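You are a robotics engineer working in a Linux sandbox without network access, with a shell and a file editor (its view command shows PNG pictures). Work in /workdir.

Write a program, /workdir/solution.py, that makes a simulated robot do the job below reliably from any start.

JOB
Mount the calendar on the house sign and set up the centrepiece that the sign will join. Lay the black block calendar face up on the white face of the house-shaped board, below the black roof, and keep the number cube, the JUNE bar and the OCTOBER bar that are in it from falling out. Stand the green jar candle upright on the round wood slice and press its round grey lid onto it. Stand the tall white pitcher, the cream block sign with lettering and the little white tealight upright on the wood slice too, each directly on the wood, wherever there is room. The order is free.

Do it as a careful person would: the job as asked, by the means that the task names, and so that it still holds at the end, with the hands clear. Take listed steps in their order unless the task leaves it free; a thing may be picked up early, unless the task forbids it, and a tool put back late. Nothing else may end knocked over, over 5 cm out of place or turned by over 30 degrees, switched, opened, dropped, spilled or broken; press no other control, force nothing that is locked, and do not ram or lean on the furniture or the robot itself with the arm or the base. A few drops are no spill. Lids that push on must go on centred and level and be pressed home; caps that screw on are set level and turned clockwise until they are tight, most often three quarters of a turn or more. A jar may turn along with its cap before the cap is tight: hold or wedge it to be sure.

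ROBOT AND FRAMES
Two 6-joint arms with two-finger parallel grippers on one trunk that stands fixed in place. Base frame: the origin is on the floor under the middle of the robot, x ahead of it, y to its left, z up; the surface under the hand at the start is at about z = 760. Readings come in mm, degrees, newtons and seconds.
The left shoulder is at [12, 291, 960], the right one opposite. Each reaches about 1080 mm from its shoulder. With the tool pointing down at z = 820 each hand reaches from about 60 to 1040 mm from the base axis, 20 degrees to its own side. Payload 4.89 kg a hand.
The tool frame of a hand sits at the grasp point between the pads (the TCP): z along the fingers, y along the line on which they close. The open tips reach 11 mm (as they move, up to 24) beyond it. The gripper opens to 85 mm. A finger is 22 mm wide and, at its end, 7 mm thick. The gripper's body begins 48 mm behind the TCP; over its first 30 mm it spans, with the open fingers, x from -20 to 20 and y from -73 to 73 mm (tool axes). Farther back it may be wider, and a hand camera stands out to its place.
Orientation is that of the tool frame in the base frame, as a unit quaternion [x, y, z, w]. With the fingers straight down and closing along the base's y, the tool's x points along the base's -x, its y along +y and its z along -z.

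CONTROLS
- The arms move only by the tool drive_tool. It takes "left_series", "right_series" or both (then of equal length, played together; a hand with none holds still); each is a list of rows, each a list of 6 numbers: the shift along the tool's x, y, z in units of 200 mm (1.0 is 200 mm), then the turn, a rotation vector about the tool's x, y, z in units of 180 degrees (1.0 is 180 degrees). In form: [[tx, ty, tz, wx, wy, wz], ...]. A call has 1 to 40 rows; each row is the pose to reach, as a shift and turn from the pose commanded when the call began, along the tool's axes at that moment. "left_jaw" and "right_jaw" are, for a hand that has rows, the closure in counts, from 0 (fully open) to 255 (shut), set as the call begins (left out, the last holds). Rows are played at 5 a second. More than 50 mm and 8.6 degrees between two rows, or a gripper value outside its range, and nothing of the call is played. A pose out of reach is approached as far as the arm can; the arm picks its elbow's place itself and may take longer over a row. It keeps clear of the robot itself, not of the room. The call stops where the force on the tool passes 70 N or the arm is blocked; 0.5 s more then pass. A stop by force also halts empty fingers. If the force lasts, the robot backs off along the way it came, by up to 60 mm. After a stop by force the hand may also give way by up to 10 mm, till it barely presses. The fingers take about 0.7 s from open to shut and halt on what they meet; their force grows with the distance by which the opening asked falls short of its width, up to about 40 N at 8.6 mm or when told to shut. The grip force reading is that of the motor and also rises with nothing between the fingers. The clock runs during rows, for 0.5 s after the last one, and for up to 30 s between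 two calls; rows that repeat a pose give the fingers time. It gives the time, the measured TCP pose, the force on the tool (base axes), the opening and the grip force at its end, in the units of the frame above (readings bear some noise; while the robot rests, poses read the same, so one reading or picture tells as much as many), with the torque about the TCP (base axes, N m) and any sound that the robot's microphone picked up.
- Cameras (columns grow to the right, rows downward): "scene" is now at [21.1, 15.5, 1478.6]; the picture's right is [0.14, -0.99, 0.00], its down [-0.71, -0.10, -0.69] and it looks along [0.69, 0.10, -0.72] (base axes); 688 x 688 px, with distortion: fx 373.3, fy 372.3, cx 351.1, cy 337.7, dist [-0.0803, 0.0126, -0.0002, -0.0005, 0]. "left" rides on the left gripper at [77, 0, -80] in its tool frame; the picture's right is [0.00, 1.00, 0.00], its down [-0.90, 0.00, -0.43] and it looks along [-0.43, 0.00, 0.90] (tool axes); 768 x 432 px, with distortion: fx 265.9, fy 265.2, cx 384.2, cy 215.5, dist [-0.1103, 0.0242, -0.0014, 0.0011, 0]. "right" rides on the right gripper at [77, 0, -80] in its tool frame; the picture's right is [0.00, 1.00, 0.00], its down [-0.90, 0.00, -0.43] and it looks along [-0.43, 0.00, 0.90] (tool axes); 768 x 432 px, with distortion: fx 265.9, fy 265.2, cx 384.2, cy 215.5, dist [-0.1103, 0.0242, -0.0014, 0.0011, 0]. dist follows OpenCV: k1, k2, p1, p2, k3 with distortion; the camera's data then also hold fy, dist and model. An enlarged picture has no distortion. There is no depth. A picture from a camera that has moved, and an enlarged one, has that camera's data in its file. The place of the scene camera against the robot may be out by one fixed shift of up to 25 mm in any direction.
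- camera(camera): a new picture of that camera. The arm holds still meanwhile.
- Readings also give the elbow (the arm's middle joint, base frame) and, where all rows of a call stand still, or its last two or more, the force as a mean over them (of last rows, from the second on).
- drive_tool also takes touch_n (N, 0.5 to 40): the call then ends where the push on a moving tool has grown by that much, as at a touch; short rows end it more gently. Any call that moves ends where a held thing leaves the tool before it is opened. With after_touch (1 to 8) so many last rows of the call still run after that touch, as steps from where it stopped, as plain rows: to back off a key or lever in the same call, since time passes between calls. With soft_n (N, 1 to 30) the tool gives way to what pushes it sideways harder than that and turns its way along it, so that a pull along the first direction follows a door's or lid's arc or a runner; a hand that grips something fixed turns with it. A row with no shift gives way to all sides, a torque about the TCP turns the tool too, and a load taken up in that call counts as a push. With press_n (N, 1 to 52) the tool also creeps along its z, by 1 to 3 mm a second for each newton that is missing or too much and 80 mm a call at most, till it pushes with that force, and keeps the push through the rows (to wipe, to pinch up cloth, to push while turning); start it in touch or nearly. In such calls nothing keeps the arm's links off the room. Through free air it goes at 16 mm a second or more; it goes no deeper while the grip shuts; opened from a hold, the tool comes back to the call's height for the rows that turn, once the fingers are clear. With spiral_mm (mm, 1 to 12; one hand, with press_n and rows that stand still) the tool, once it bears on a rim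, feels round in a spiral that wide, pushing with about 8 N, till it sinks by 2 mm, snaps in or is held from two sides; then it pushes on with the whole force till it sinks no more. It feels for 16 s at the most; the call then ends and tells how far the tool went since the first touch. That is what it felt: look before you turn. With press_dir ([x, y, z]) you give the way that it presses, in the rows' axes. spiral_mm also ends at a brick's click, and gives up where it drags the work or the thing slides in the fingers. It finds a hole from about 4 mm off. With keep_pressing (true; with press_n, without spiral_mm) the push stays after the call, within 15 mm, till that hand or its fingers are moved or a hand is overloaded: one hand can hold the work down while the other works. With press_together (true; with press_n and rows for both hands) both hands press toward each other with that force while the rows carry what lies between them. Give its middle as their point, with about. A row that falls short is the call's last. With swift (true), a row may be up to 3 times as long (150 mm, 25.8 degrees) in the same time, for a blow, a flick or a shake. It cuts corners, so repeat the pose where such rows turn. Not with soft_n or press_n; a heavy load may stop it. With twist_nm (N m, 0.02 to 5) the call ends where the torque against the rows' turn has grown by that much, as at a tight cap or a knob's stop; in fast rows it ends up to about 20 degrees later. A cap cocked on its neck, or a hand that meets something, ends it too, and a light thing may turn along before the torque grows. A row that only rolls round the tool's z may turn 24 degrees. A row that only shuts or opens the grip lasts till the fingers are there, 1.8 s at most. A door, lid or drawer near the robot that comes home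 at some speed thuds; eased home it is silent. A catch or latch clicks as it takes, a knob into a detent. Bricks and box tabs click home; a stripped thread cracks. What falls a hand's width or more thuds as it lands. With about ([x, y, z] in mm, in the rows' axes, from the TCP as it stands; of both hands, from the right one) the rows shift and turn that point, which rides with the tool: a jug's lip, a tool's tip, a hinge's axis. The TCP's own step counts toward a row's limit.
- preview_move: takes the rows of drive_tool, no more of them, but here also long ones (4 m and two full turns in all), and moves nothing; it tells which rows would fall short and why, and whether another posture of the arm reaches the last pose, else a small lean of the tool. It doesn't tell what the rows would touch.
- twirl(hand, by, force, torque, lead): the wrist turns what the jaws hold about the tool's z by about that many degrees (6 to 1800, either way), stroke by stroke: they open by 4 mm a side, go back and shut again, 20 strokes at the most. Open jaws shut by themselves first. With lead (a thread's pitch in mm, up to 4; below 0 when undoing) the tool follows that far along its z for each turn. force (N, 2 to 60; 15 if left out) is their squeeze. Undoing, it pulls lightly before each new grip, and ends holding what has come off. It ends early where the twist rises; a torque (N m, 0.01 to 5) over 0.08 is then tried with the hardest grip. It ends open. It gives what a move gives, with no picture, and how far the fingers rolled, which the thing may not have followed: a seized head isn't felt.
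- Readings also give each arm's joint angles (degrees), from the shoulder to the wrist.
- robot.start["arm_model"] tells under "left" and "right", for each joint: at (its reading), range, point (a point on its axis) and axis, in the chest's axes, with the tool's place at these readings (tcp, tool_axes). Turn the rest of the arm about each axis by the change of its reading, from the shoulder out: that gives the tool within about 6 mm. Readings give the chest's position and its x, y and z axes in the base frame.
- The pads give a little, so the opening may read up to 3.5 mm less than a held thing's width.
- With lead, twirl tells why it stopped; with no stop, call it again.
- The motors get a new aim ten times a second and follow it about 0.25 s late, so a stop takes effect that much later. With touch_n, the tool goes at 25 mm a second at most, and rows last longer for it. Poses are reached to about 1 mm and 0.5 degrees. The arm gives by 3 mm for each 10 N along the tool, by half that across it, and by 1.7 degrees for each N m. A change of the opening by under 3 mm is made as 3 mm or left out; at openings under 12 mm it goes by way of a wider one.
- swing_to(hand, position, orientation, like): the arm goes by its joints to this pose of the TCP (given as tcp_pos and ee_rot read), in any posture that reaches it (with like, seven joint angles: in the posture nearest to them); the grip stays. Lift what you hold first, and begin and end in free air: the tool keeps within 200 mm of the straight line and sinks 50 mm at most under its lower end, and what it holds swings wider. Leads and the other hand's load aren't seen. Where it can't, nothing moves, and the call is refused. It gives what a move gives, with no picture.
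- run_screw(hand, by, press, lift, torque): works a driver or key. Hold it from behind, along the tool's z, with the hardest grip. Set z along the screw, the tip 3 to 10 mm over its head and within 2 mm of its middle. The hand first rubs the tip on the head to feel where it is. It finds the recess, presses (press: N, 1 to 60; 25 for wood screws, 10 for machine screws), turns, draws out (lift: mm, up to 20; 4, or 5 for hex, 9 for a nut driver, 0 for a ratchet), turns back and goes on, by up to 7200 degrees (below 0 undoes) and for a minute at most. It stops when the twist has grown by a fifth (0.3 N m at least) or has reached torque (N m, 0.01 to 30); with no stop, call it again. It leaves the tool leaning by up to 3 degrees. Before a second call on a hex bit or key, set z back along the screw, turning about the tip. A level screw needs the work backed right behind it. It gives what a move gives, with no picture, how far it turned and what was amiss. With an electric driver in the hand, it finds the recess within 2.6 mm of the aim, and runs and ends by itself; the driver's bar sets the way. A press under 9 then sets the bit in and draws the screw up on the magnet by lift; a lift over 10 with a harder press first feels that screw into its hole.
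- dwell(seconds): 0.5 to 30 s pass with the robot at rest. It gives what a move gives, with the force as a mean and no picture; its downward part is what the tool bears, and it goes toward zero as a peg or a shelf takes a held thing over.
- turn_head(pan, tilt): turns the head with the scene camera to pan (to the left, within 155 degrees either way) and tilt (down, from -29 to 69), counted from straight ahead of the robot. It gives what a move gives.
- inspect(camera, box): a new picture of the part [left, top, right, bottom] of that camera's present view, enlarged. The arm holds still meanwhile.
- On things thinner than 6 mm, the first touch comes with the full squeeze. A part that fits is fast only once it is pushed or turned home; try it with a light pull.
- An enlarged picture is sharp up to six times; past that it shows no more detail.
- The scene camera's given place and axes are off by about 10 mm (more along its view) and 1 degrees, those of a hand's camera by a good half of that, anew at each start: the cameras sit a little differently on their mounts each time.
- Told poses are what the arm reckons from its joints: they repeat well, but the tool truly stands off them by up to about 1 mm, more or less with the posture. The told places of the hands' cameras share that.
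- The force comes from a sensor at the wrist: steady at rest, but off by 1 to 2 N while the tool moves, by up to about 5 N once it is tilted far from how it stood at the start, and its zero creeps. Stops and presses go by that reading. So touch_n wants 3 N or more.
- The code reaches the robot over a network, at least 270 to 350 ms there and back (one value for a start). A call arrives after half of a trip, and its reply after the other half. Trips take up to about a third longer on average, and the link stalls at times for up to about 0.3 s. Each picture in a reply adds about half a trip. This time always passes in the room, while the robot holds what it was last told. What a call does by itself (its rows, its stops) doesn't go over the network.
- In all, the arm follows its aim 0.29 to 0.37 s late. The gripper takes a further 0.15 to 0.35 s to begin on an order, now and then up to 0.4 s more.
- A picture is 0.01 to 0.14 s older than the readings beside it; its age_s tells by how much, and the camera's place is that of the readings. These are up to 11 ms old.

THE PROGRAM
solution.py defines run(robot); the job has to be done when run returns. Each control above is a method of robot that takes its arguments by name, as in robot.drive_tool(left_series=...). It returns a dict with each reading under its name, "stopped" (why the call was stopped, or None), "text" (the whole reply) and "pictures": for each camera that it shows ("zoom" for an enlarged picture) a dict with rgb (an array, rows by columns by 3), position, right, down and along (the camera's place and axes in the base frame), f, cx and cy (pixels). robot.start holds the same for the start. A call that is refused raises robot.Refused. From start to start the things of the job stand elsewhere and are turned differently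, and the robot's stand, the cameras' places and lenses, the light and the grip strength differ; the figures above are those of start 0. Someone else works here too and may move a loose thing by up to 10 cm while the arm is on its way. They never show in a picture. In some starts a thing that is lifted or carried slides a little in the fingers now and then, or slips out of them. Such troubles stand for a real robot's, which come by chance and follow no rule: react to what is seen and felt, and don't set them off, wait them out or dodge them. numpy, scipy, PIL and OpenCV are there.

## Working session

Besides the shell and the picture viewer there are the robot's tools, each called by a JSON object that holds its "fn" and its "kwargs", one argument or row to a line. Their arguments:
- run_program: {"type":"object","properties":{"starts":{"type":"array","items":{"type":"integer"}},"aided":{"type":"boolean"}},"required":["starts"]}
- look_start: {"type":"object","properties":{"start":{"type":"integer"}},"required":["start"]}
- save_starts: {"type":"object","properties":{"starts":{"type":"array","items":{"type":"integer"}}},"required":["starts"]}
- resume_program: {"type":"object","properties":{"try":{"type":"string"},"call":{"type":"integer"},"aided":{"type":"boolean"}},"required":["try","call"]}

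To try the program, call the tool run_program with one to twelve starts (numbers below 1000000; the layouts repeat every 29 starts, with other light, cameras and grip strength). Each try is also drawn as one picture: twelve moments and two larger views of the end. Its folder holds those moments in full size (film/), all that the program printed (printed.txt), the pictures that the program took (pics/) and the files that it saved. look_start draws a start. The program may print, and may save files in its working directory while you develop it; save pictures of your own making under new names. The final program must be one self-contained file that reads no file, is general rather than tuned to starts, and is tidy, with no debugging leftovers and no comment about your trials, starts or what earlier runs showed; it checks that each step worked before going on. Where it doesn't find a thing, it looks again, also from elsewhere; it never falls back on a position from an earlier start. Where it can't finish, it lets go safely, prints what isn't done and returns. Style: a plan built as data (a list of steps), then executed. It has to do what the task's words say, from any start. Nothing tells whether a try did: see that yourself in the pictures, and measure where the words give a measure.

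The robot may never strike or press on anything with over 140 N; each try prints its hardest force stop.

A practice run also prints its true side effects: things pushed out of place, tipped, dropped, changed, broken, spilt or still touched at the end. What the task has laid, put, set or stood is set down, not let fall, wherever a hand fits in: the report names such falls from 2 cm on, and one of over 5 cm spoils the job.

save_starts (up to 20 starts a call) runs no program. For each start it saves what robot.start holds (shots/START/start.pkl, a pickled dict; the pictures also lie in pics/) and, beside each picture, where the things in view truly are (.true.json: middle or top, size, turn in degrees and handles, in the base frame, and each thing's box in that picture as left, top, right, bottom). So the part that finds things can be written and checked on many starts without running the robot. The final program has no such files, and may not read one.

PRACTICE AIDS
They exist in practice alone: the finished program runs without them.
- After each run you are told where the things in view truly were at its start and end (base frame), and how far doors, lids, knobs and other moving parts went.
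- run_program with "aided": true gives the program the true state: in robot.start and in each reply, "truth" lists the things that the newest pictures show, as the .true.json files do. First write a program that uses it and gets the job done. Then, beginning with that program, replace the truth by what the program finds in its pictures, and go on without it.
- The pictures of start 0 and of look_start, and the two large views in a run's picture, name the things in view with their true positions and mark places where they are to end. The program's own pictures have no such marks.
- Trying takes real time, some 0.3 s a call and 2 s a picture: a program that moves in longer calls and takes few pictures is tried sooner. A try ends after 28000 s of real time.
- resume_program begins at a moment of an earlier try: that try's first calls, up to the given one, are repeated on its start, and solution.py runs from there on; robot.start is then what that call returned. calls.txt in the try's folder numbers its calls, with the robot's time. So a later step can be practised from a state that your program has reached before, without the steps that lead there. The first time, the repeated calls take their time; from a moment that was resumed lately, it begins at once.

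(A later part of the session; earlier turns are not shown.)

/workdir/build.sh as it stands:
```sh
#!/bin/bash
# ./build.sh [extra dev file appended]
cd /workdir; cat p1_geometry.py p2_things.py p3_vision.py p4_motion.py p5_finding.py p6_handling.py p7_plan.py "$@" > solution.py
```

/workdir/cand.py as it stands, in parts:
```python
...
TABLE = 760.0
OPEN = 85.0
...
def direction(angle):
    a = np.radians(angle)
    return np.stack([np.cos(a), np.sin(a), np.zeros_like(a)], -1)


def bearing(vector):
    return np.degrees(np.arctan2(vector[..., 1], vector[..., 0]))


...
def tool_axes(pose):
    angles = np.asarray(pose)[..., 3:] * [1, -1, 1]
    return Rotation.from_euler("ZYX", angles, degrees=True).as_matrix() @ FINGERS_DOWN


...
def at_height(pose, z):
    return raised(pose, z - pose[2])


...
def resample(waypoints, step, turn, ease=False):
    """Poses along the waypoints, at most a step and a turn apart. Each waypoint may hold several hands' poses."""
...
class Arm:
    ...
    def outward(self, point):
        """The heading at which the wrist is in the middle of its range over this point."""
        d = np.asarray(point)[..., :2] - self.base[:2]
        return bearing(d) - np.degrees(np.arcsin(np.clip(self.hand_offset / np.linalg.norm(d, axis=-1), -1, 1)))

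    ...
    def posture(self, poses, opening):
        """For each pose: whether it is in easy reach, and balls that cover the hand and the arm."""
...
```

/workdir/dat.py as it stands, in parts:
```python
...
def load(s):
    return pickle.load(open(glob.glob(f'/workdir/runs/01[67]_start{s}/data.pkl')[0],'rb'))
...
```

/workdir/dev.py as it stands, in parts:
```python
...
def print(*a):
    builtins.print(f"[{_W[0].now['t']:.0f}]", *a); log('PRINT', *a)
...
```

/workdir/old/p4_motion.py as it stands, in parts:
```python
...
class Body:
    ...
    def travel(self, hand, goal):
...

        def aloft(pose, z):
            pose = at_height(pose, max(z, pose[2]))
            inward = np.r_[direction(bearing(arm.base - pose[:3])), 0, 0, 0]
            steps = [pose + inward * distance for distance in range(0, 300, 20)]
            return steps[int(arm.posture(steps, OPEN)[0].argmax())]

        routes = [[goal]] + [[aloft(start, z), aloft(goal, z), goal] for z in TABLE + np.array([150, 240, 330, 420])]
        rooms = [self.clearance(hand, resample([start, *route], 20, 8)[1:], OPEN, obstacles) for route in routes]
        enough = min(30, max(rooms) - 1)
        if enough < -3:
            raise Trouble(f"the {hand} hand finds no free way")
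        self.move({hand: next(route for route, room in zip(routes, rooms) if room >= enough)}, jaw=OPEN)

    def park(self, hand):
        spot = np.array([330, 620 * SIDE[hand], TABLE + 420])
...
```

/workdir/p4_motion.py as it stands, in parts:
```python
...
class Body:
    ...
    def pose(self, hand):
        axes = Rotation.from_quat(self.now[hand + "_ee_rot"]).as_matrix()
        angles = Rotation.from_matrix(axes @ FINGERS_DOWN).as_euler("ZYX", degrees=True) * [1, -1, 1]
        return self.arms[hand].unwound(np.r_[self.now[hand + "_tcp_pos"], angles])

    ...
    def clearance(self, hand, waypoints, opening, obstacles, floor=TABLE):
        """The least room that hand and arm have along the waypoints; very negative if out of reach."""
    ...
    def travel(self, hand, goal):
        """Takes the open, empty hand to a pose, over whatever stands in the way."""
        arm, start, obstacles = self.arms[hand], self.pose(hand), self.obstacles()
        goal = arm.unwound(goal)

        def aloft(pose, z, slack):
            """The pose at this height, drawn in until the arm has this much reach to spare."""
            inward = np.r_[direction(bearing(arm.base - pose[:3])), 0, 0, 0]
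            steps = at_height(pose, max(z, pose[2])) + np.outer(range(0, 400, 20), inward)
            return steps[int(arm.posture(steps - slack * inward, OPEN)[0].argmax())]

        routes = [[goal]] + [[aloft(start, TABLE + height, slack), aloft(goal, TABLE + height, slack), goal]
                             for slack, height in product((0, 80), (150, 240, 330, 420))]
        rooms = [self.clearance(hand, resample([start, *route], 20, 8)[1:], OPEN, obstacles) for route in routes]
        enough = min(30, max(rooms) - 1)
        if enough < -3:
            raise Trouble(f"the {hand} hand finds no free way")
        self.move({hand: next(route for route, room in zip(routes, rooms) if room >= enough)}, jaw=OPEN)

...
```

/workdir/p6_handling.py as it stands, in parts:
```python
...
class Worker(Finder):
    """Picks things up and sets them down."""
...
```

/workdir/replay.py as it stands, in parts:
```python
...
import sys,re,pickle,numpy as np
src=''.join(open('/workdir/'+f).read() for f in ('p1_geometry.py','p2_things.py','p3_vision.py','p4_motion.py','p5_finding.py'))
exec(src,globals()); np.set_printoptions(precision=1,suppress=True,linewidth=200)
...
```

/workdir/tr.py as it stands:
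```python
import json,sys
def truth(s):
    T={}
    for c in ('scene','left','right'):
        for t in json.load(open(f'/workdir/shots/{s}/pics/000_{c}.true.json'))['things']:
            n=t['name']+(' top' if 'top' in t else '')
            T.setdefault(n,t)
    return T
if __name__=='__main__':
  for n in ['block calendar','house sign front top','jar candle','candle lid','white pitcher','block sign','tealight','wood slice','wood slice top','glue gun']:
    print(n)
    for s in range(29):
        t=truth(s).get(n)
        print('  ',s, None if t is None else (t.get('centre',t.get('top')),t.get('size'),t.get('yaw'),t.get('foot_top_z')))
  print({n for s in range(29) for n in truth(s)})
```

```bash
cd /workdir && cat > /tmp/d2.py <<'E'
import sys; sys.path.insert(0,'/workdir')
from plan_sim import *
np.set_printoptions(precision=0,suppress=True,linewidth=200)
w=Worker(types.SimpleNamespace(start=pickle.load(open(f'/workdir/shots/20/start.pkl','rb'))))
def why(arm,poses):
    axes = tool_axes(poses); knuckle = poses[:, :3] - arm.tool * axes[:, :, 2]; heading = arm.outward(knuckle)
    out, left = direction(heading), direction(heading + 90); link = np.cross(axes[:, :, 2], left); link /= np.linalg.norm(link, axis=1, keepdims=True)
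    wrist = knuckle - arm.wrist * link; far, high = ((wrist - arm.base) * out).sum(1), wrist[:, 2] - arm.base[2]
    roll = np.degrees(np.arccos(np.clip(-(axes[:, :, 0] * link).sum(1), -1, 1)))
    print(' far',far[::3]); print(' span',(np.hypot(far,high)-arm.upper-arm.fore)[::3]); print(' roll',roll[::3]); print(' dh',(poses[:,3]-heading)[::3])
a=w.arms['left']; print(a.base,a.hand_offset,a.wrist,a.tool,a.upper,a.fore)
why(a,resample(np.array([[330,620,1180,60,0,0.],[440,-254,875,-90,15,0]]),20,8))
why(a,resample(np.array([[330,620,1180,60,0,0.],[460,-218,875,-90,15,0]]),20,8))
a=w.arms['right']
why(a,resample(np.array([[908,-66,868,168,-39,0.],[933,-104,1047,12,23,0]]),20,8))
E
python /tmp/d2.py
```

```text
[ 60. 420. 960.] -133.99364000000003 99.93465999999998 242.00725000000014 425.0263023938268 391.9871554018065
 far [208. 178. 157. 148. 151. 166. 189. 220. 255. 294. 335. 379. 425. 473. 522. 574.]
 span [-310. -342. -369. -392. -411. -425. -433. -435. -430. -419. -400. -376. -345. -310. -270. -226.]
 roll [ 0.  3.  3.  2.  1.  2.  3.  3.  1.  1.  5. 10. 16. 23. 29. 37.]
 dh [ -0.  -3.  -3.  -2.  -1.   2.   3.   3.   1.  -1.  -6. -11. -16. -23. -30. -37.]
 far [208. 180. 161. 153. 157. 171. 194. 224. 258. 296. 336. 379. 424. 471. 520. 572.]
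 span [-310. -341. -368. -392. -410. -425. -433. -435. -431. -420. -402. -378. -348. -313. -273. -229.]
 roll [ 0.  3.  4.  3.  2.  0.  0.  0.  2.  6. 10. 15. 21. 28. 35. 42.]
 dh [ -0.  -3.  -4.  -3.  -2.  -0.   0.  -0.  -2.  -6. -10. -15. -22. -28. -36. -43.]
 far [705. 741. 778. 807. 824. 825. 812. 789. 762. 738.]
 span [-111.  -70.  -26.   12.   36.   45.   37.   18.   -8.  -31.]
 roll [155. 136. 117. 100.  85.  70.  55.  40.  23.   6.]
 dh [149. 131. 115. 100.  85.  70.  55.  40.  24.   6.]
```

```bash
cd /workdir && python - <<'E'
p='p4_motion.py'; s=open(p).read()
old=s[s.index("        def aloft(pose, z, slack):"):s.index("        rooms = [self.clearance(hand, resample([start, *route]")]
new='''        def aloft(pose, z):
            """The pose at this height, drawn in until it is in reach."""
            inward = np.r_[direction(bearing(arm.base - pose[:3])), 0, 0, 0]
            steps = at_height(pose, max(z, pose[2])) + np.outer(range(0, 300, 20), inward)
            return steps[int(arm.posture(steps, OPEN)[0].argmax())]

        def midway(a, b):
            """A pose between the two, well inside the arm's reach."""
            spot = arm.base + 550 * direction(bearing(a[:3] + b[:3] - 2 * arm.base))
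            return np.r_[spot[:2], max(a[2], b[2]), arm.outward(spot), 0, 0]

        ends = [(aloft(start, z), aloft(goal, z)) for z in TABLE + np.array([150, 240, 330, 420])]
        routes = [[goal]] + [[a, b, goal] for a, b in ends] + [[a, midway(a, b), b, goal] for a, b in ends]
'''
open(p,'w').write(s.replace(old,new))
E
cat p1_geometry.py p2_things.py p3_vision.py p4_motion.py p5_finding.py p6_handling.py p7_plan.py > cand.py; (python fuzz.py cand 20:36 move > /tmp/fuzz_move.txt 2>&1; python fuzz.py cand 14 > /tmp/fuzz.txt 2>&1; cut -c1-260 /tmp/fuzz_move.txt /tmp/fuzz.txt)
```

```text
Still running in the background as job /tmp/bash_jobs.1000/13c97705e4f7 (pid 6515).
```

```bash
cut -c1-260 /tmp/fuzz_move.txt /tmp/fuzz.txt
```

```text
14 25 lid 2 {'lay the lid on the jar: there is no room for two hands round the lid': 3, 'press the lid home: the lid is not on the jar': 3, 'Not done: lay the lid on the jar; press the lid home': 1}
2 27 lid 3 {'lay the lid on the jar: there is no room for two hands round the lid': 3, 'press the lid home: the lid is not on the jar': 3, 'Not done: lay the lid on the jar; press the lid home': 1}
11 30 lid 3 {'lay the lid on the jar: there is no room for two hands round the lid': 3, 'press the lid home: the lid is not on the jar': 3, 'Not done: lay the lid on the jar; press the lid home': 1}
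20 31 lid 5 {'lay the lid on the jar: there is no room for two hands round the lid': 3, 'press the lid home: the lid is not on the jar': 3, 'Not done: lay the lid on the jar; press the lid home': 1}
13 34 calendar 4 {'lay the calendar on the house sign: there is no way to take the calendar to the house': 4, 'Not done: lay the calendar on the house sign': 1}
464 runs 5 odd 5 failed
```

```bash
cd /workdir && cut -c1-260 /tmp/fuzz.txt; ./build.sh && cmp solution.py cand.py && cp solution.py final_b.py && diff final_a.py final_b.py; awk 'length>120' solution.py | wc -l
```

```text
406 runs 0 odd 0 failed
590c590
<             pose = at_height(pose, max(z, pose[2]))
---
>             """The pose at this height, drawn in until it is in reach."""
592c592
<             steps = [pose + inward * distance for distance in range(0, 300, 20)]
---
>             steps = at_height(pose, max(z, pose[2])) + np.outer(range(0, 300, 20), inward)
595c595,601
<         routes = [[goal]] + [[aloft(start, z), aloft(goal, z), goal] for z in TABLE + np.array([150, 240, 330, 420])]
---
>         def midway(a, b):
>             """A pose between the two, well inside the arm's reach."""
>             spot = arm.base + 550 * direction(bearing(a[:3] + b[:3] - 2 * arm.base))
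>             return np.r_[spot[:2], max(a[2], b[2]), arm.outward(spot), 0, 0]
> 
>         ends = [(aloft(start, z), aloft(goal, z)) for z in TABLE + np.array([150, 240, 330, 420])]
>         routes = [[goal]] + [[a, b, goal] for a, b in ends] + [[a, midway(a, b), b, goal] for a, b in ends]
763a770
> REGRIP_SPOTS = ((40, 0), (20, 55), (20, -55), (-40, 0))  # on the wood slice, from its middle
803,807c810,816
<         if not way and picks and name == "calendar" and self.known("slice"):
<             stages = [stage for stage in self.goals("slice", (40, 0), ANY_YAW)
<                       if self.stances(name, [stage], among=puts)]
<             way = self.best_way(name, picks, self.stances(name, stages, among=picks))
<         return way
---
>         if way or not picks or name != "calendar" or not self.known("slice"):
>             return way
>         for spot in REGRIP_SPOTS:
>             stages = [stage for stage in self.goals("slice", spot, ANY_YAW) if self.stances(name, [stage], among=puts)]
>             if way := self.best_way(name, picks, self.stances(name, stages, among=picks)):
>                 return way
>         return None
0
```

{"fn": "run_program", "kwargs": {
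  "starts": [450,451,452,453,454,455,456,457,458,459,460,461]
}}

```text
start 450: the program ran to its end; ended at 633 s after 248 calls; force stops 0; side effects: none; picture: runs/037_start450/film.png
truly, at the start (base frame, mm): block calendar middle [896.0, 151.0, 777.0], turned 94.0 degrees; house sign front top [915.0, -37.0, 765.0], turned -102.0 degrees; jar candle middle [584.0, -201.0, 804.0], turned 95.0 degrees; wood slice top [570.0, 70.0, 785.0], turned -90.0 degrees; white pitcher middle [554.0, 513.0, 890.0], turned 82.0 degrees; block sign middle [547.0, -500.0, 797.0], turned -163.0 degrees; tealight middle [776.0, -38.0, 768.0], turned -112.0 degrees; wood offcut middle [719.0, 191.0, 764.0], turned -105.0 degrees; wood offcut middle [745.0, 243.0, 764.0], turned -50.0 degrees; wood slice middle [573.0, 70.0, 772.0], turned -90.0 degrees; blank plaque middle [735.0, 380.0, 766.0], turned -86.0 degrees; glue gun trigger middle [816.0, -328.0, 776.0], turned to -0.0 degrees (shut 0.0, open 17.0); glue gun cord middle [735.0, -509.0, 768.0]; glue gun middle [813.0, -339.0, 776.0], turned -67.0 degrees; month bar middle [819.0, -18.0, 765.0], turned 87.0 degrees; low digit cube middle [950.0, 135.0, 777.0], turned 94.0 degrees
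truly, at the end (base frame, mm): block calendar middle [920.0, -39.0, 782.0], turned -102.0 degrees; house sign front top [915.0, -37.0, 765.0], turned -102.0 degrees; jar candle middle [592.0, -7.0, 829.0], turned 94.0 degrees; wood slice top [570.0, 70.0, 785.0], turned -90.0 degrees; white pitcher middle [575.0, 148.0, 915.0], turned 61.0 degrees; block sign middle [483.0, 78.0, 822.0], turned -90.0 degrees; tealight middle [673.0, 58.0, 793.0], turned -112.0 degrees
truly, parts that move: glue gun trigger turns from 0 (shut) to 17 (open) degrees: -0 at the start, -0 to -0 on the way, -0 at the end; loaded glue stick slides from 0 (shut) to 126 (open) mm: 0 at the start, 0 to 0 on the way, 0 at the end; feed carriage slides from 0 (shut) to 5 (open) mm: -0 at the start, -0 to -0 on the way, -0 at the end; outlet switch turns from -9 (shut) to 9 (open) degrees: 9 at the start, 9 to 9 on the way, 9 at the end
All done.

start 451: the program ran to its end; ended at 910 s after 389 calls; force stops 0; side effects: pitcher tipped; picture: runs/037_start451/film.png
truly, at the start (base frame, mm): block calendar middle [840.0, 86.0, 777.0], turned 84.0 degrees; house sign front top [915.0, -87.0, 765.0], turned -102.0 degrees; jar candle middle [583.0, -227.0, 804.0], turned -91.0 degrees; wood slice top [570.0, 20.0, 785.0], turned -90.0 degrees; white pitcher middle [466.0, 387.0, 890.0], turned -85.0 degrees; block sign middle [564.0, -405.0, 797.0], turned 48.0 degrees; tealight middle [779.0, -189.0, 768.0], turned 167.0 degrees; wood slice middle [573.0, 20.0, 772.0], turned -90.0 degrees; wood offcut middle [719.0, 141.0, 764.0], turned -105.0 degrees; candle lid middle [460.0, -240.0, 767.0], turned -90.0 degrees; wood offcut middle [745.0, 193.0, 764.0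], turned -50.0 degrees; glue gun trigger middle [815.0, -378.0, 776.0], turned to -0.0 degrees (shut 0.0, open 17.0); glue gun middle [813.0, -389.0, 776.0], turned -67.0 degrees; glue gun cord middle [735.0, -559.0, 768.0]; loaded glue stick middle [834.0, -262.0, 776.0], slid to 0.0 (shut 0.0, open 126.0); blank plaque middle [735.0, 330.0, 766.0], turned -86.0 degrees
truly, at the end (base frame, mm): block calendar middle [830.0, -67.0, 786.0], turned 78.0 degrees; house sign front top [915.0, -87.0, 765.0], turned -102.0 degrees; jar candle middle [594.0, -57.0, 829.0], turned -93.0 degrees; wood slice top [571.0, 21.0, 785.0], turned -90.0 degrees; white pitcher middle [614.0, 133.0, 829.0], turned -176.0 degrees; block sign middle [483.0, 28.0, 822.0], turned -90.0 degrees; tealight middle [673.0, 8.0, 793.0], turned -149.0 degrees
truly, parts that move: glue gun trigger turns from 0 (shut) to 17 (open) degrees: -0 at the start, -0 to -0 on the way, -0 at the end; loaded glue stick slides from 0 (shut) to 126 (open) mm: 0 at the start, 0 to 0 on the way, 0 at the end; feed carriage slides from 0 (shut) to 5 (open) mm: -0 at the start, -0 to -0 on the way, -0 at the end; outlet switch turns from -9 (shut) to 9 (open) degrees: 9 at the start, 9 to 9 on the way, 9 at the end; third right trim cabinet drawer slides from 0 (shut) to 125 (open) mm: 0 at the start, 0 to 0 on the way, 0 at the end; third third trim cabinet drawer slides from 0 (shut) to 125 (open) mm: 0 at the start, 0 to 0 on the way, 0 at the end; third second trim cabinet drawer slides from 0 (shut) to 125 (open) mm: 0 at the start, 0 to 0 on the way, 0 at the end; bottom third trim cabinet drawer slides from 0 (shut) to 125 (open) mm: 0 at the start, 0 to 0 on the way, 0 at the end
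stand the pitcher on the wood slice: the pitcher is not to be seen
stand the pitcher on the wood slice: the pitcher is not to be seen
Not done: stand the pitcher on the wood slice

start 452: the program ran to its end; ended at 630 s after 246 calls; force stops 0; side effects: none; picture: runs/037_start452/film.png
truly, at the start (base frame, mm): block calendar middle [895.0, 66.0, 777.0], turned 40.0 degrees; house sign front top [915.0, -137.0, 765.0], turned -102.0 degrees; jar candle middle [596.0, -362.0, 804.0], turned -87.0 degrees; wood slice top [570.0, -30.0, 785.0], turned -90.0 degrees; white pitcher middle [573.0, 333.0, 890.0], turned -174.0 degrees; block sign middle [611.0, -594.0, 797.0], turned -64.0 degrees; tealight middle [702.0, -282.0, 768.0], turned 167.0 degrees; candle lid middle [460.0, -290.0, 767.0], turned -90.0 degrees; wood slice middle [573.0, -30.0, 772.0], turned -90.0 degrees; wood offcut middle [719.0, 92.0, 764.0], turned -105.0 degrees; wood offcut middle [745.0, 143.0, 764.0], turned -50.0 degrees; blank plaque middle [735.0, 280.0, 766.0], turned -86.0 degrees
truly, at the end (base frame, mm): block calendar middle [918.0, -140.0, 782.0], turned -103.0 degrees; house sign front top [915.0, -137.0, 765.0], turned -102.0 degrees; jar candle middle [591.0, -106.0, 829.0], turned -87.0 degrees; wood slice top [570.0, -30.0, 785.0], turned -90.0 degrees; white pitcher middle [614.0, 34.0, 915.0], turned -100.0 degrees; block sign middle [482.0, -21.0, 822.0], turned -90.0 degrees; tealight middle [673.0, -41.0, 793.0], turned 123.0 degrees
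truly, parts that move: loaded glue stick slides from 0 (shut) to 126 (open) mm: 0 at the start, 0 to 0 on the way, 0 at the end; glue gun trigger turns from 0 (shut) to 17 (open) degrees: -0 at the start, -0 to -0 on the way, -0 at the end; feed carriage slides from 0 (shut) to 5 (open) mm: -0 at the start, -0 to -0 on the way, -0 at the end; outlet switch turns from -9 (shut) to 9 (open) degrees: 9 at the start, 9 to 9 on the way, 9 at the end
All done.

start 453: the program ran to its end; ended at 595 s after 252 calls; force stops 0; side effects: none; picture: runs/037_start453/film.png
truly, at the start (base frame, mm): block calendar middle [943.0, 53.0, 777.0], turned 35.0 degrees; house sign front top [915.0, -137.0, 765.0], turned -102.0 degrees; jar candle middle [583.0, -359.0, 804.0], turned 87.0 degrees; wood slice top [570.0, -30.0, 785.0], turned -90.0 degrees; white pitcher middle [547.0, 337.0, 890.0], turned -96.0 degrees; block sign middle [576.0, -585.0, 797.0], turned -124.0 degrees; tealight middle [772.0, -241.0, 768.0], turned -27.0 degrees; candle lid middle [460.0, -290.0, 767.0], turned -90.0 degrees; glue gun cord middle [735.0, -609.0, 768.0]; glue gun trigger middle [816.0, -428.0, 776.0], turned to -0.0 degrees (shut 0.0, open 17.0); glue gun middle [813.0, -439.0, 776.0], turned -67.0 degrees; loaded glue stick middle [834.0, -311.0, 776.0], slid to 0.0 (shut 0.0, open 126.0)
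truly, at the end (base frame, mm): block calendar middle [916.0, -140.0, 782.0], turned -103.0 degrees; house sign front top [915.0, -137.0, 765.0], turned -102.0 degrees; jar candle middle [592.0, -108.0, 829.0], turned 87.0 degrees; wood slice top [570.0, -30.0, 785.0], turned -90.0 degrees; white pitcher middle [614.0, 39.0, 915.0], turned -106.0 degrees; block sign middle [483.0, -23.0, 822.0], turned -90.0 degrees; tealight middle [671.0, -39.0, 793.0], turned -70.0 degrees
truly, parts that move: glue gun trigger turns from 0 (shut) to 17 (open) degrees: -0 at the start, -0 to -0 on the way, -0 at the end; loaded glue stick slides from 0 (shut) to 126 (open) mm: 0 at the start, 0 to 0 on the way, 0 at the end; feed carriage slides from 0 (shut) to 5 (open) mm: -0 at the start, -0 to -0 on the way, -0 at the end; outlet switch turns from -9 (shut) to 9 (open) degrees: 9 at the start, 9 to 9 on the way, 9 at the end
All done.

start 454: the program ran to its end; ended at 624 s after 248 calls; force stops 0; side effects: none; picture: runs/037_start454/film.png
truly, at the start (base frame, mm): block calendar middle [921.0, 77.0, 777.0], turned 79.0 degrees; house sign front top [965.0, -137.0, 765.0], turned -102.0 degrees; jar candle middle [650.0, -290.0, 804.0], turned -90.0 degrees; wood slice top [620.0, -30.0, 785.0], turned -90.0 degrees; white pitcher middle [581.0, 382.0, 890.0], turned 75.0 degrees; block sign middle [487.0, -390.0, 797.0], turned -16.0 degrees; tealight middle [826.0, -193.0, 768.0], turned 102.0 degrees; candle lid middle [510.0, -290.0, 767.0], turned -90.0 degrees; wood slice middle [623.0, -30.0, 772.0], turned -90.0 degrees; wood offcut middle [769.0, 92.0, 764.0], turned -105.0 degrees
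truly, at the end (base frame, mm): block calendar middle [878.0, -116.0, 786.0], turned 77.0 degrees; house sign front top [965.0, -137.0, 765.0], turned -102.0 degrees; jar candle middle [642.0, -107.0, 829.0], turned -88.0 degrees; wood slice top [620.0, -30.0, 785.0], turned -90.0 degrees; white pitcher middle [624.0, 48.0, 915.0], turned 60.0 degrees; block sign middle [531.0, -22.0, 822.0], turned 90.0 degrees; tealight middle [723.0, -41.0, 793.0], turned 57.0 degrees
truly, parts that move: loaded glue stick slides from 0 (shut) to 126 (open) mm: 0 at the start, 0 to 0 on the way, 0 at the end; glue gun trigger turns from 0 (shut) to 17 (open) degrees: -0 at the start, -0 to -0 on the way, -0 at the end; feed carriage slides from 0 (shut) to 5 (open) mm: -0 at the start, -0 to -0 on the way, -0 at the end
All done.

start 455: the program ran to its end; ended at 576 s after 240 calls; force stops 0; side effects: none; picture: runs/037_start455/film.png
truly, at the start (base frame, mm): block calendar middle [922.0, 42.0, 777.0], turned 104.0 degrees; house sign front top [915.0, -137.0, 765.0], turned -102.0 degrees; jar candle middle [600.0, -290.0, 804.0], turned -90.0 degrees; wood slice top [570.0, -30.0, 785.0], turned -90.0 degrees; white pitcher middle [476.0, 339.0, 890.0], turned -71.0 degrees; block sign middle [577.0, -504.0, 797.0], turned 54.0 degrees; tealight middle [745.0, -267.0, 768.0], turned 59.0 degrees; glue gun trigger middle [816.0, -428.0, 776.0], turned to -0.0 degrees (shut 0.0, open 17.0); candle lid middle [460.0, -290.0, 767.0], turned -90.0 degrees; glue gun middle [813.0, -439.0, 776.0], turned -67.0 degrees; glue gun cord middle [735.0, -609.0, 768.0]; loaded glue stick middle [834.0, -311.0, 776.0], slid to 0.0 (shut 0.0,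 open 126.0); wood slice middle [573.0, -30.0, 772.0], turned -90.0 degrees; drip tile middle [910.0, -502.0, 762.0], turned -67.0 degrees
truly, at the end (base frame, mm): block calendar middle [919.0, -136.0, 782.0], turned -102.0 degrees; house sign front top [915.0, -137.0, 765.0], turned -102.0 degrees; jar candle middle [592.0, -105.0, 829.0], turned -90.0 degrees; wood slice top [570.0, -30.0, 785.0], turned -90.0 degrees; white pitcher middle [610.0, 50.0, 915.0], turned -75.0 degrees; block sign middle [483.0, -22.0, 822.0], turned 90.0 degrees; tealight middle [673.0, -40.0, 793.0], turned 57.0 degrees
truly, parts that move: glue gun trigger turns from 0 (shut) to 17 (open) degrees: -0 at the start, -0 to -0 on the way, -0 at the end; loaded glue stick slides from 0 (shut) to 126 (open) mm: 0 at the start, 0 to 0 on the way, 0 at the end; feed carriage slides from 0 (shut) to 5 (open) mm: -0 at the start, -0 to -0 on the way, -0 at the end; outlet switch turns from -9 (shut) to 9 (open) degrees: 9 at the start, 9 to 9 on the way, 9 at the end
All done.

start 456: the program ran to its end; ended at 634 s after 262 calls; force stops 0; side effects: none; picture: runs/037_start456/film.png
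truly, at the start (base frame, mm): block calendar middle [896.0, 62.0, 777.0], turned 146.0 degrees; house sign front top [915.0, -137.0, 765.0], turned -102.0 degrees; jar candle middle [600.0, -290.0, 804.0], turned -90.0 degrees; wood slice top [570.0, -30.0, 785.0], turned -90.0 degrees; white pitcher middle [557.0, 481.0, 890.0], turned 109.0 degrees; block sign middle [572.0, -492.0, 797.0], turned -16.0 degrees; tealight middle [775.0, -211.0, 768.0], turned 20.0 degrees; candle lid middle [460.0, -290.0, 767.0], turned -90.0 degrees; wood slice middle [573.0, -30.0, 772.0], turned -90.0 degrees; wood offcut middle [719.0, 91.0, 764.0], turned -105.0 degrees; wood offcut middle [745.0, 143.0, 764.0], turned -50.0 degrees
truly, at the end (base frame, mm): block calendar middle [919.0, -137.0, 782.0], turned -103.0 degrees; house sign front top [915.0, -137.0, 765.0], turned -102.0 degrees; jar candle middle [595.0, -105.0, 829.0], turned -89.0 degrees; wood slice top [570.0, -30.0, 785.0], turned -90.0 degrees; white pitcher middle [574.0, 47.0, 915.0], turned 62.0 degrees; block sign middle [483.0, -22.0, 822.0], turned 90.0 degrees; tealight middle [673.0, -41.0, 793.0], turned 65.0 degrees
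truly, parts that move: loaded glue stick slides from 0 (shut) to 126 (open) mm: 0 at the start, 0 to 0 on the way, 0 at the end; glue gun trigger turns from 0 (shut) to 17 (open) degrees: -0 at the start, -0 to -0 on the way, -0 at the end; feed carriage slides from 0 (shut) to 5 (open) mm: -0 at the start, -0 to -0 on the way, -0 at the end; outlet switch turns from -9 (shut) to 9 (open) degrees: 9 at the start, 9 to 9 on the way, 9 at the end
stand the jar candle on the wood slice: the fingers closed to 0 mm, not on the jar
All done.

start 457: the program ran to its end; ended at 592 s after 235 calls; force stops 0; side effects: none; picture: runs/037_start457/film.png
truly, at the start (base frame, mm): block calendar middle [1016.0, 129.0, 777.0], turned -173.0 degrees; house sign front top [965.0, -87.0, 765.0], turned -102.0 degrees; jar candle middle [650.0, -240.0, 804.0], turned -90.0 degrees; wood slice top [620.0, 20.0, 785.0], turned -90.0 degrees; white pitcher middle [511.0, 540.0, 890.0], turned -4.0 degrees; block sign middle [651.0, -529.0, 797.0], turned 49.0 degrees; tealight middle [834.0, -221.0, 768.0], turned -26.0 degrees; candle lid middle [510.0, -240.0, 767.0], turned -90.0 degrees; wood slice middle [623.0, 20.0, 772.0], turned -90.0 degrees; glue gun cord middle [785.0, -559.0, 768.0]; glue gun trigger middle [866.0, -378.0, 776.0], turned to -0.0 degrees (shut 0.0, open 17.0); wood offcut middle [769.0, 142.0, 764.0], turned -105.0 degrees; glue gun middle [863.0, -389.0, 776.0], turned -67.0 degrees; wood offcut middle [795.0, 193.0, 764.0], turned -50.0 degrees; loaded glue stick middle [884.0, -261.0, 776.0], slid to 0.0 (shut 0.0, open 126.0); blank plaque middle [785.0, 330.0, 766.0], turned -86.0 degrees
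truly, at the end (base frame, mm): block calendar middle [969.0, -89.0, 782.0], turned -102.0 degrees; house sign front top [965.0, -87.0, 765.0], turned -102.0 degrees; jar candle middle [643.0, -56.0, 829.0], turned -89.0 degrees; wood slice top [620.0, 20.0, 785.0], turned -90.0 degrees; white pitcher middle [656.0, 104.0, 915.0], turned -45.0 degrees; block sign middle [533.0, 29.0, 822.0], turned 90.0 degrees; tealight middle [723.0, 8.0, 793.0], turned -26.0 degrees
truly, parts that move: glue gun trigger turns from 0 (shut) to 17 (open) degrees: -0 at the start, -0 to -0 on the way, -0 at the end; loaded glue stick slides from 0 (shut) to 126 (open) mm: 0 at the start, 0 to 0 on the way, 0 at the end; feed carriage slides from 0 (shut) to 5 (open) mm: -0 at the start, -0 to -0 on the way, -0 at the end; outlet switch turns from -9 (shut) to 9 (open) degrees: 9 at the start, 9 to 9 on the way, 9 at the end
All done.

start 458: the program ran to its end; ended at 570 s after 236 calls; force stops 0; side effects: none; picture: runs/037_start458/film.png
truly, at the start (base frame, mm): block calendar middle [984.0, 142.0, 777.0], turned -9.0 degrees; house sign front top [965.0, -37.0, 765.0], turned -102.0 degrees; jar candle middle [650.0, -190.0, 804.0], turned -90.0 degrees; wood slice top [620.0, 70.0, 785.0], turned -90.0 degrees; white pitcher middle [608.0, 549.0, 890.0], turned 104.0 degrees; block sign middle [668.0, -287.0, 797.0], turned -167.0 degrees; tealight middle [838.0, -92.0, 768.0], turned 108.0 degrees; blank plaque middle [785.0, 380.0, 766.0], turned -86.0 degrees; wood offcut middle [795.0, 243.0, 764.0], turned -50.0 degrees; glue gun cord middle [785.0, -509.0, 768.0]; wood offcut middle [769.0, 191.0, 764.0], turned -105.0 degrees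; glue gun trigger middle [866.0, -328.0, 776.0], turned to -0.0 degrees (shut 0.0, open 17.0); glue gun middle [863.0, -339.0, 776.0], turned -67.0 degrees; wood slice middle [623.0, 70.0, 772.0], turned -90.0 degrees; foam brush middle [916.0, 395.0, 766.0], turned 82.0 degrees; loaded glue stick middle [884.0, -212.0, 776.0], slid to 0.0 (shut 0.0, open 126.0)
truly, at the end (base frame, mm): block calendar middle [968.0, -39.0, 782.0], turned -103.0 degrees; house sign front top [965.0, -37.0, 765.0], turned -102.0 degrees; jar candle middle [642.0, -4.0, 829.0], turned -90.0 degrees; wood slice top [620.0, 70.0, 785.0], turned -90.0 degrees; white pitcher middle [624.0, 151.0, 915.0], turned 63.0 degrees; block sign middle [532.0, 78.0, 822.0], turned 90.0 degrees; tealight middle [723.0, 59.0, 793.0], turned 108.0 degrees
truly, parts that move: glue gun trigger turns from 0 (shut) to 17 (open) degrees: -0 at the start, -0 to -0 on the way, -0 at the end; loaded glue stick slides from 0 (shut) to 126 (open) mm: 0 at the start, 0 to 0 on the way, 0 at the end; feed carriage slides from 0 (shut) to 5 (open) mm: -0 at the start, -0 to -0 on the way, -0 at the end
All done.

start 459: the program ran to its end; ended at 576 s after 245 calls; force stops 0; side effects: none; picture: runs/037_start459/film.png
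truly, at the start (base frame, mm): block calendar middle [925.0, 71.0, 777.0], turned -95.0 degrees; house sign front top [965.0, -87.0, 765.0], turned -102.0 degrees; jar candle middle [656.0, -243.0, 804.0], turned -73.0 degrees; wood slice top [620.0, 20.0, 785.0], turned -90.0 degrees; white pitcher middle [525.0, 396.0, 890.0], turned 91.0 degrees; block sign middle [603.0, -426.0, 797.0], turned -133.0 degrees; tealight middle [830.0, -56.0, 768.0], turned 84.0 degrees; wood slice middle [623.0, 20.0, 772.0], turned -90.0 degrees; wood offcut middle [769.0, 141.0, 764.0], turned -105.0 degrees; candle lid middle [510.0, -240.0, 767.0], turned -90.0 degrees; wood offcut middle [795.0, 193.0, 764.0], turned -50.0 degrees; blank plaque middle [785.0, 330.0, 766.0], turned -86.0 degrees; low digit cube middle [874.0, 95.0, 777.0], turned -95.0 degrees
truly, at the end (base frame, mm): block calendar middle [967.0, -88.0, 782.0], turned -102.0 degrees; house sign front top [965.0, -87.0, 765.0], turned -102.0 degrees; jar candle middle [644.0, -56.0, 829.0], turned -74.0 degrees; wood slice top [620.0, 20.0, 785.0], turned -90.0 degrees; white pitcher middle [621.0, 96.0, 915.0], turned 62.0 degrees; block sign middle [530.0, 28.0, 822.0], turned -90.0 degrees; tealight middle [722.0, 8.0, 793.0], turned 83.0 degrees
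truly, parts that move: loaded glue stick slides from 0 (shut) to 126 (open) mm: 0 at the start, 0 to 0 on the way, 0 at the end; glue gun trigger turns from 0 (shut) to 17 (open) degrees: -0 at the start, -0 to -0 on the way, -0 at the end; feed carriage slides from 0 (shut) to 5 (open) mm: -0 at the start, -0 to -0 on the way, -0 at the end; outlet switch turns from -9 (shut) to 9 (open) degrees: 9 at the start, 9 to 9 on the way, 9 at the end
stand the jar candle on the wood slice: the fingers closed to 0 mm, not on the jar
All done.

start 460: the program ran to its end; ended at 605 s after 240 calls; force stops 0; side effects: none; picture: runs/037_start460/film.png
truly, at the start (base frame, mm): block calendar middle [936.0, 98.0, 777.0], turned -2.0 degrees; house sign front top [965.0, -87.0, 765.0], turned -102.0 degrees; jar candle middle [579.0, -461.0, 804.0], turned 112.0 degrees; wood slice top [620.0, 20.0, 785.0], turned -90.0 degrees; white pitcher middle [500.0, 468.0, 890.0], turned -91.0 degrees; block sign middle [684.0, -294.0, 797.0], turned 117.0 degrees; tealight middle [834.0, -161.0, 768.0], turned -71.0 degrees; wood slice middle [623.0, 20.0, 772.0], turned -90.0 degrees; candle lid middle [510.0, -240.0, 767.0], turned -90.0 degrees; wood offcut middle [769.0, 141.0, 764.0], turned -105.0 degrees; wood offcut middle [795.0, 193.0, 764.0], turned -50.0 degrees; blank plaque middle [785.0, 330.0, 766.0], turned -86.0 degrees; glue gun trigger middle [865.0, -378.0, 776.0], turned to -0.0 degrees (shut 0.0, open 17.0); glue gun cord middle [785.0, -559.0, 768.0]; glue gun middle [863.0, -389.0, 776.0], turned -67.0 degrees; loaded glue stick middle [884.0, -262.0, 776.0], slid to 0.0 (shut 0.0, open 126.0)
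truly, at the end (base frame, mm): block calendar middle [966.0, -90.0, 782.0], turned -103.0 degrees; house sign front top [965.0, -87.0, 765.0], turned -102.0 degrees; jar candle middle [643.0, -56.0, 829.0], turned 143.0 degrees; wood slice top [620.0, 20.0, 785.0], turned -90.0 degrees; white pitcher middle [661.0, 98.0, 915.0], turned -89.0 degrees; block sign middle [533.0, 29.0, 822.0], turned 90.0 degrees; tealight middle [722.0, 8.0, 793.0], turned -69.0 degrees
truly, parts that move: glue gun trigger turns from 0 (shut) to 17 (open) degrees: -0 at the start, -0 to -0 on the way, -0 at the end; loaded glue stick slides from 0 (shut) to 126 (open) mm: 0 at the start, 0 to 0 on the way, 0 at the end; feed carriage slides from 0 (shut) to 5 (open) mm: -0 at the start, -0 to -0 on the way, -0 at the end; outlet switch turns from -9 (shut) to 9 (open) degrees: 9 at the start, 9 to 9 on the way, 9 at the end
All done.

start 461: the program ran to its end; ended at 543 s after 220 calls; force stops 0; side effects: none; picture: runs/037_start461/film.png
truly, at the start (base frame, mm): block calendar middle [959.0, 82.0, 777.0], turned -93.0 degrees; house sign front top [965.0, -87.0, 765.0], turned -102.0 degrees; jar candle middle [632.0, -283.0, 804.0], turned 179.0 degrees; wood slice top [620.0, 20.0, 785.0], turned -90.0 degrees; white pitcher middle [534.0, 434.0, 890.0], turned 179.0 degrees; block sign middle [490.0, -439.0, 797.0], turned 94.0 degrees; tealight middle [737.0, -200.0, 768.0], turned -162.0 degrees; candle lid middle [510.0, -240.0, 767.0], turned -90.0 degrees; wood slice middle [623.0, 20.0, 772.0], turned -90.0 degrees; wood offcut middle [769.0, 141.0, 764.0], turned -105.0 degrees; wood offcut middle [795.0, 193.0, 764.0], turned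 -50.0 degrees
truly, at the end (base frame, mm): block calendar middle [967.0, -90.0, 782.0], turned -102.0 degrees; house sign front top [965.0, -87.0, 765.0], turned -102.0 degrees; jar candle middle [643.0, -56.0, 829.0], turned -180.0 degrees; wood slice top [620.0, 20.0, 785.0], turned -90.0 degrees; white pitcher middle [630.0, 103.0, 915.0], turned 60.0 degrees; block sign middle [532.0, 28.0, 822.0], turned 90.0 degrees; tealight middle [723.0, 8.0, 793.0], turned 152.0 degrees
truly, parts that move: loaded glue stick slides from 0 (shut) to 126 (open) mm: 0 at the start, 0 to 0 on the way, 0 at the end; glue gun trigger turns from 0 (shut) to 17 (open) degrees: -0 at the start, -0 to -0 on the way, -0 at the end; feed carriage slides from 0 (shut) to 5 (open) mm: -0 at the start, -0 to -0 on the way, -0 at the end; outlet switch turns from -9 (shut) to 9 (open) degrees: 9 at the start, 9 to 9 on the way, 9 at the end
All done.
```

View /workdir/runs/037_start451/film.png

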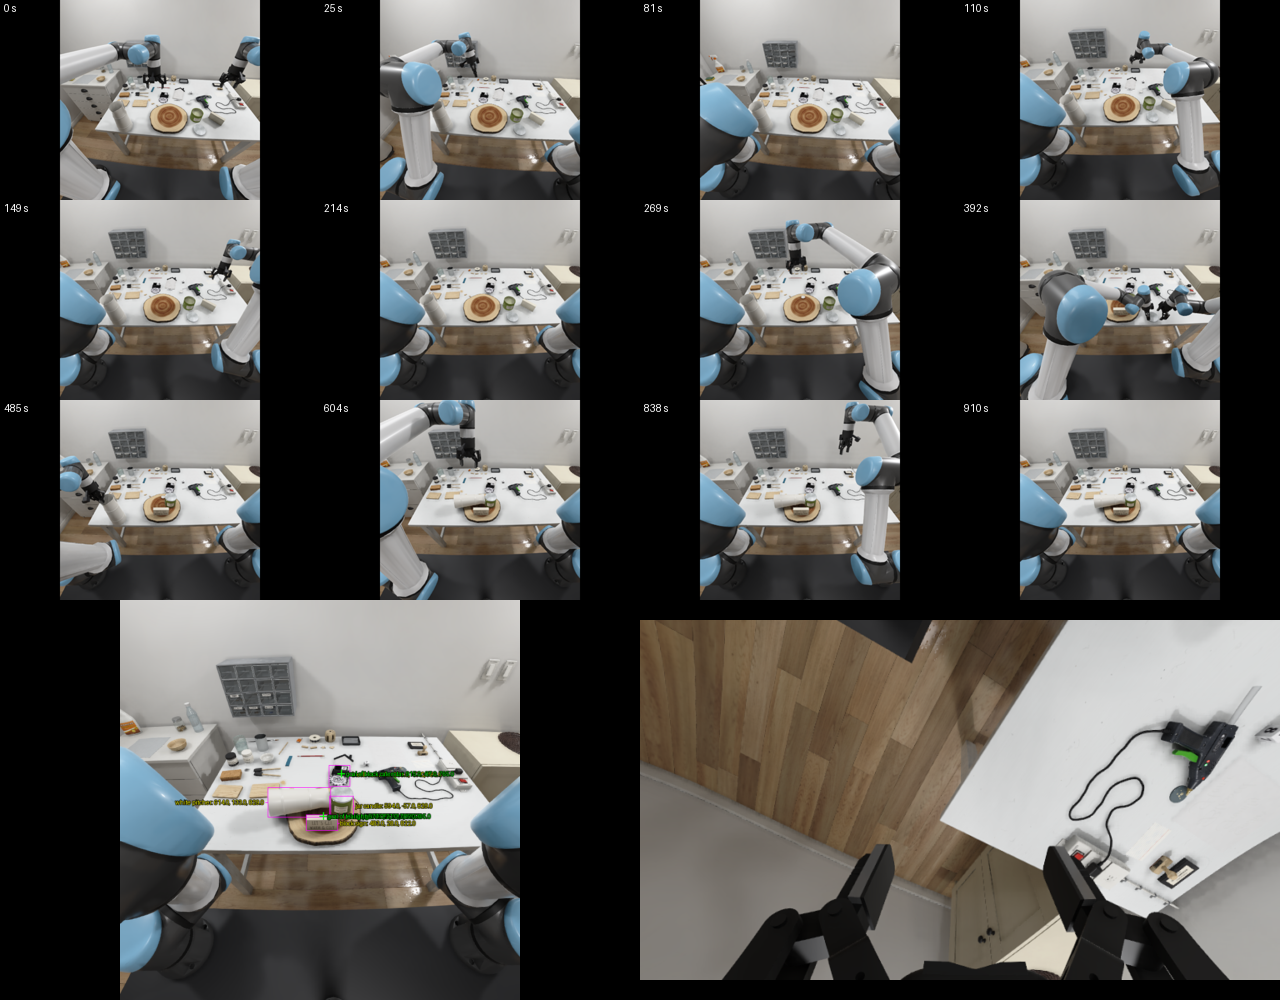

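```bash
cd /workdir; cat mont.py; for s in 451 454; do ls runs/037_start$s/pics/*zoom.png | sed 's#.*/##; s#_zoom.png##' | tr '\n' ' '; echo; done; python mont.py /tmp/m.png 4 400 $(ls runs/037_start454/pics/*zoom.png | sed -n 18,37p)
```

```text
import sys
from PIL import Image
def mont(files,out,cols=2,w=None):
    ims=[Image.open(f).convert('RGB') for f in files]
    if w: ims=[i.resize((w,int(i.height*w/i.width)),Image.LANCZOS) for i in ims]
    W=max(i.width for i in ims);H=max(i.height for i in ims)
    m=Image.new('RGB',(W*cols,H*((len(ims)+cols-1)//cols)))
    for k,i in enumerate(ims): m.paste(i,((k%cols)*W,(k//cols)*H))
    m.save(out)
if __name__=='__main__':
    mont(sys.argv[4:],sys.argv[1],int(sys.argv[2]),int(sys.argv[3]))
005 007 010 012 015 017 020 026 028 031 033 036 038 041 045 046 047 050 053 055 060 062 066 069 073 075 078 080 083 085 087 089 094 111 113 115 118 120 132 134 137 139 141 157 159 161 164 166 180 182 184 186 189 219 221 229 232 234 250 252 255 256 257 260 262 265 268 269 270 273 275 278 280 282 284 287 290 292 295 297 299 302 305 307 309 312 314 316 319 322 324 326 328 330 333 335 337 339 341 344 346 349 351 353 355 358 359 360 363 365 367 370 371 372 374 376 380 382 384 386 389 391 393 395 398 401 403 406 408 410 412 415 417 419 421 425 427 429 431 433 435 437 
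005 007 010 012 015 017 020 026 028 031 033 036 038 041 045 046 047 050 053 057 061 065 068 070 072 075 077 081 083 101 105 107 121 123 125 127 129 142 144 147 149 151 165 167 169 171 173 186 188 190 193 196 231 233 240 244 246 258 260 263 265 268 270 272 274 276 279 283 285 288 
```

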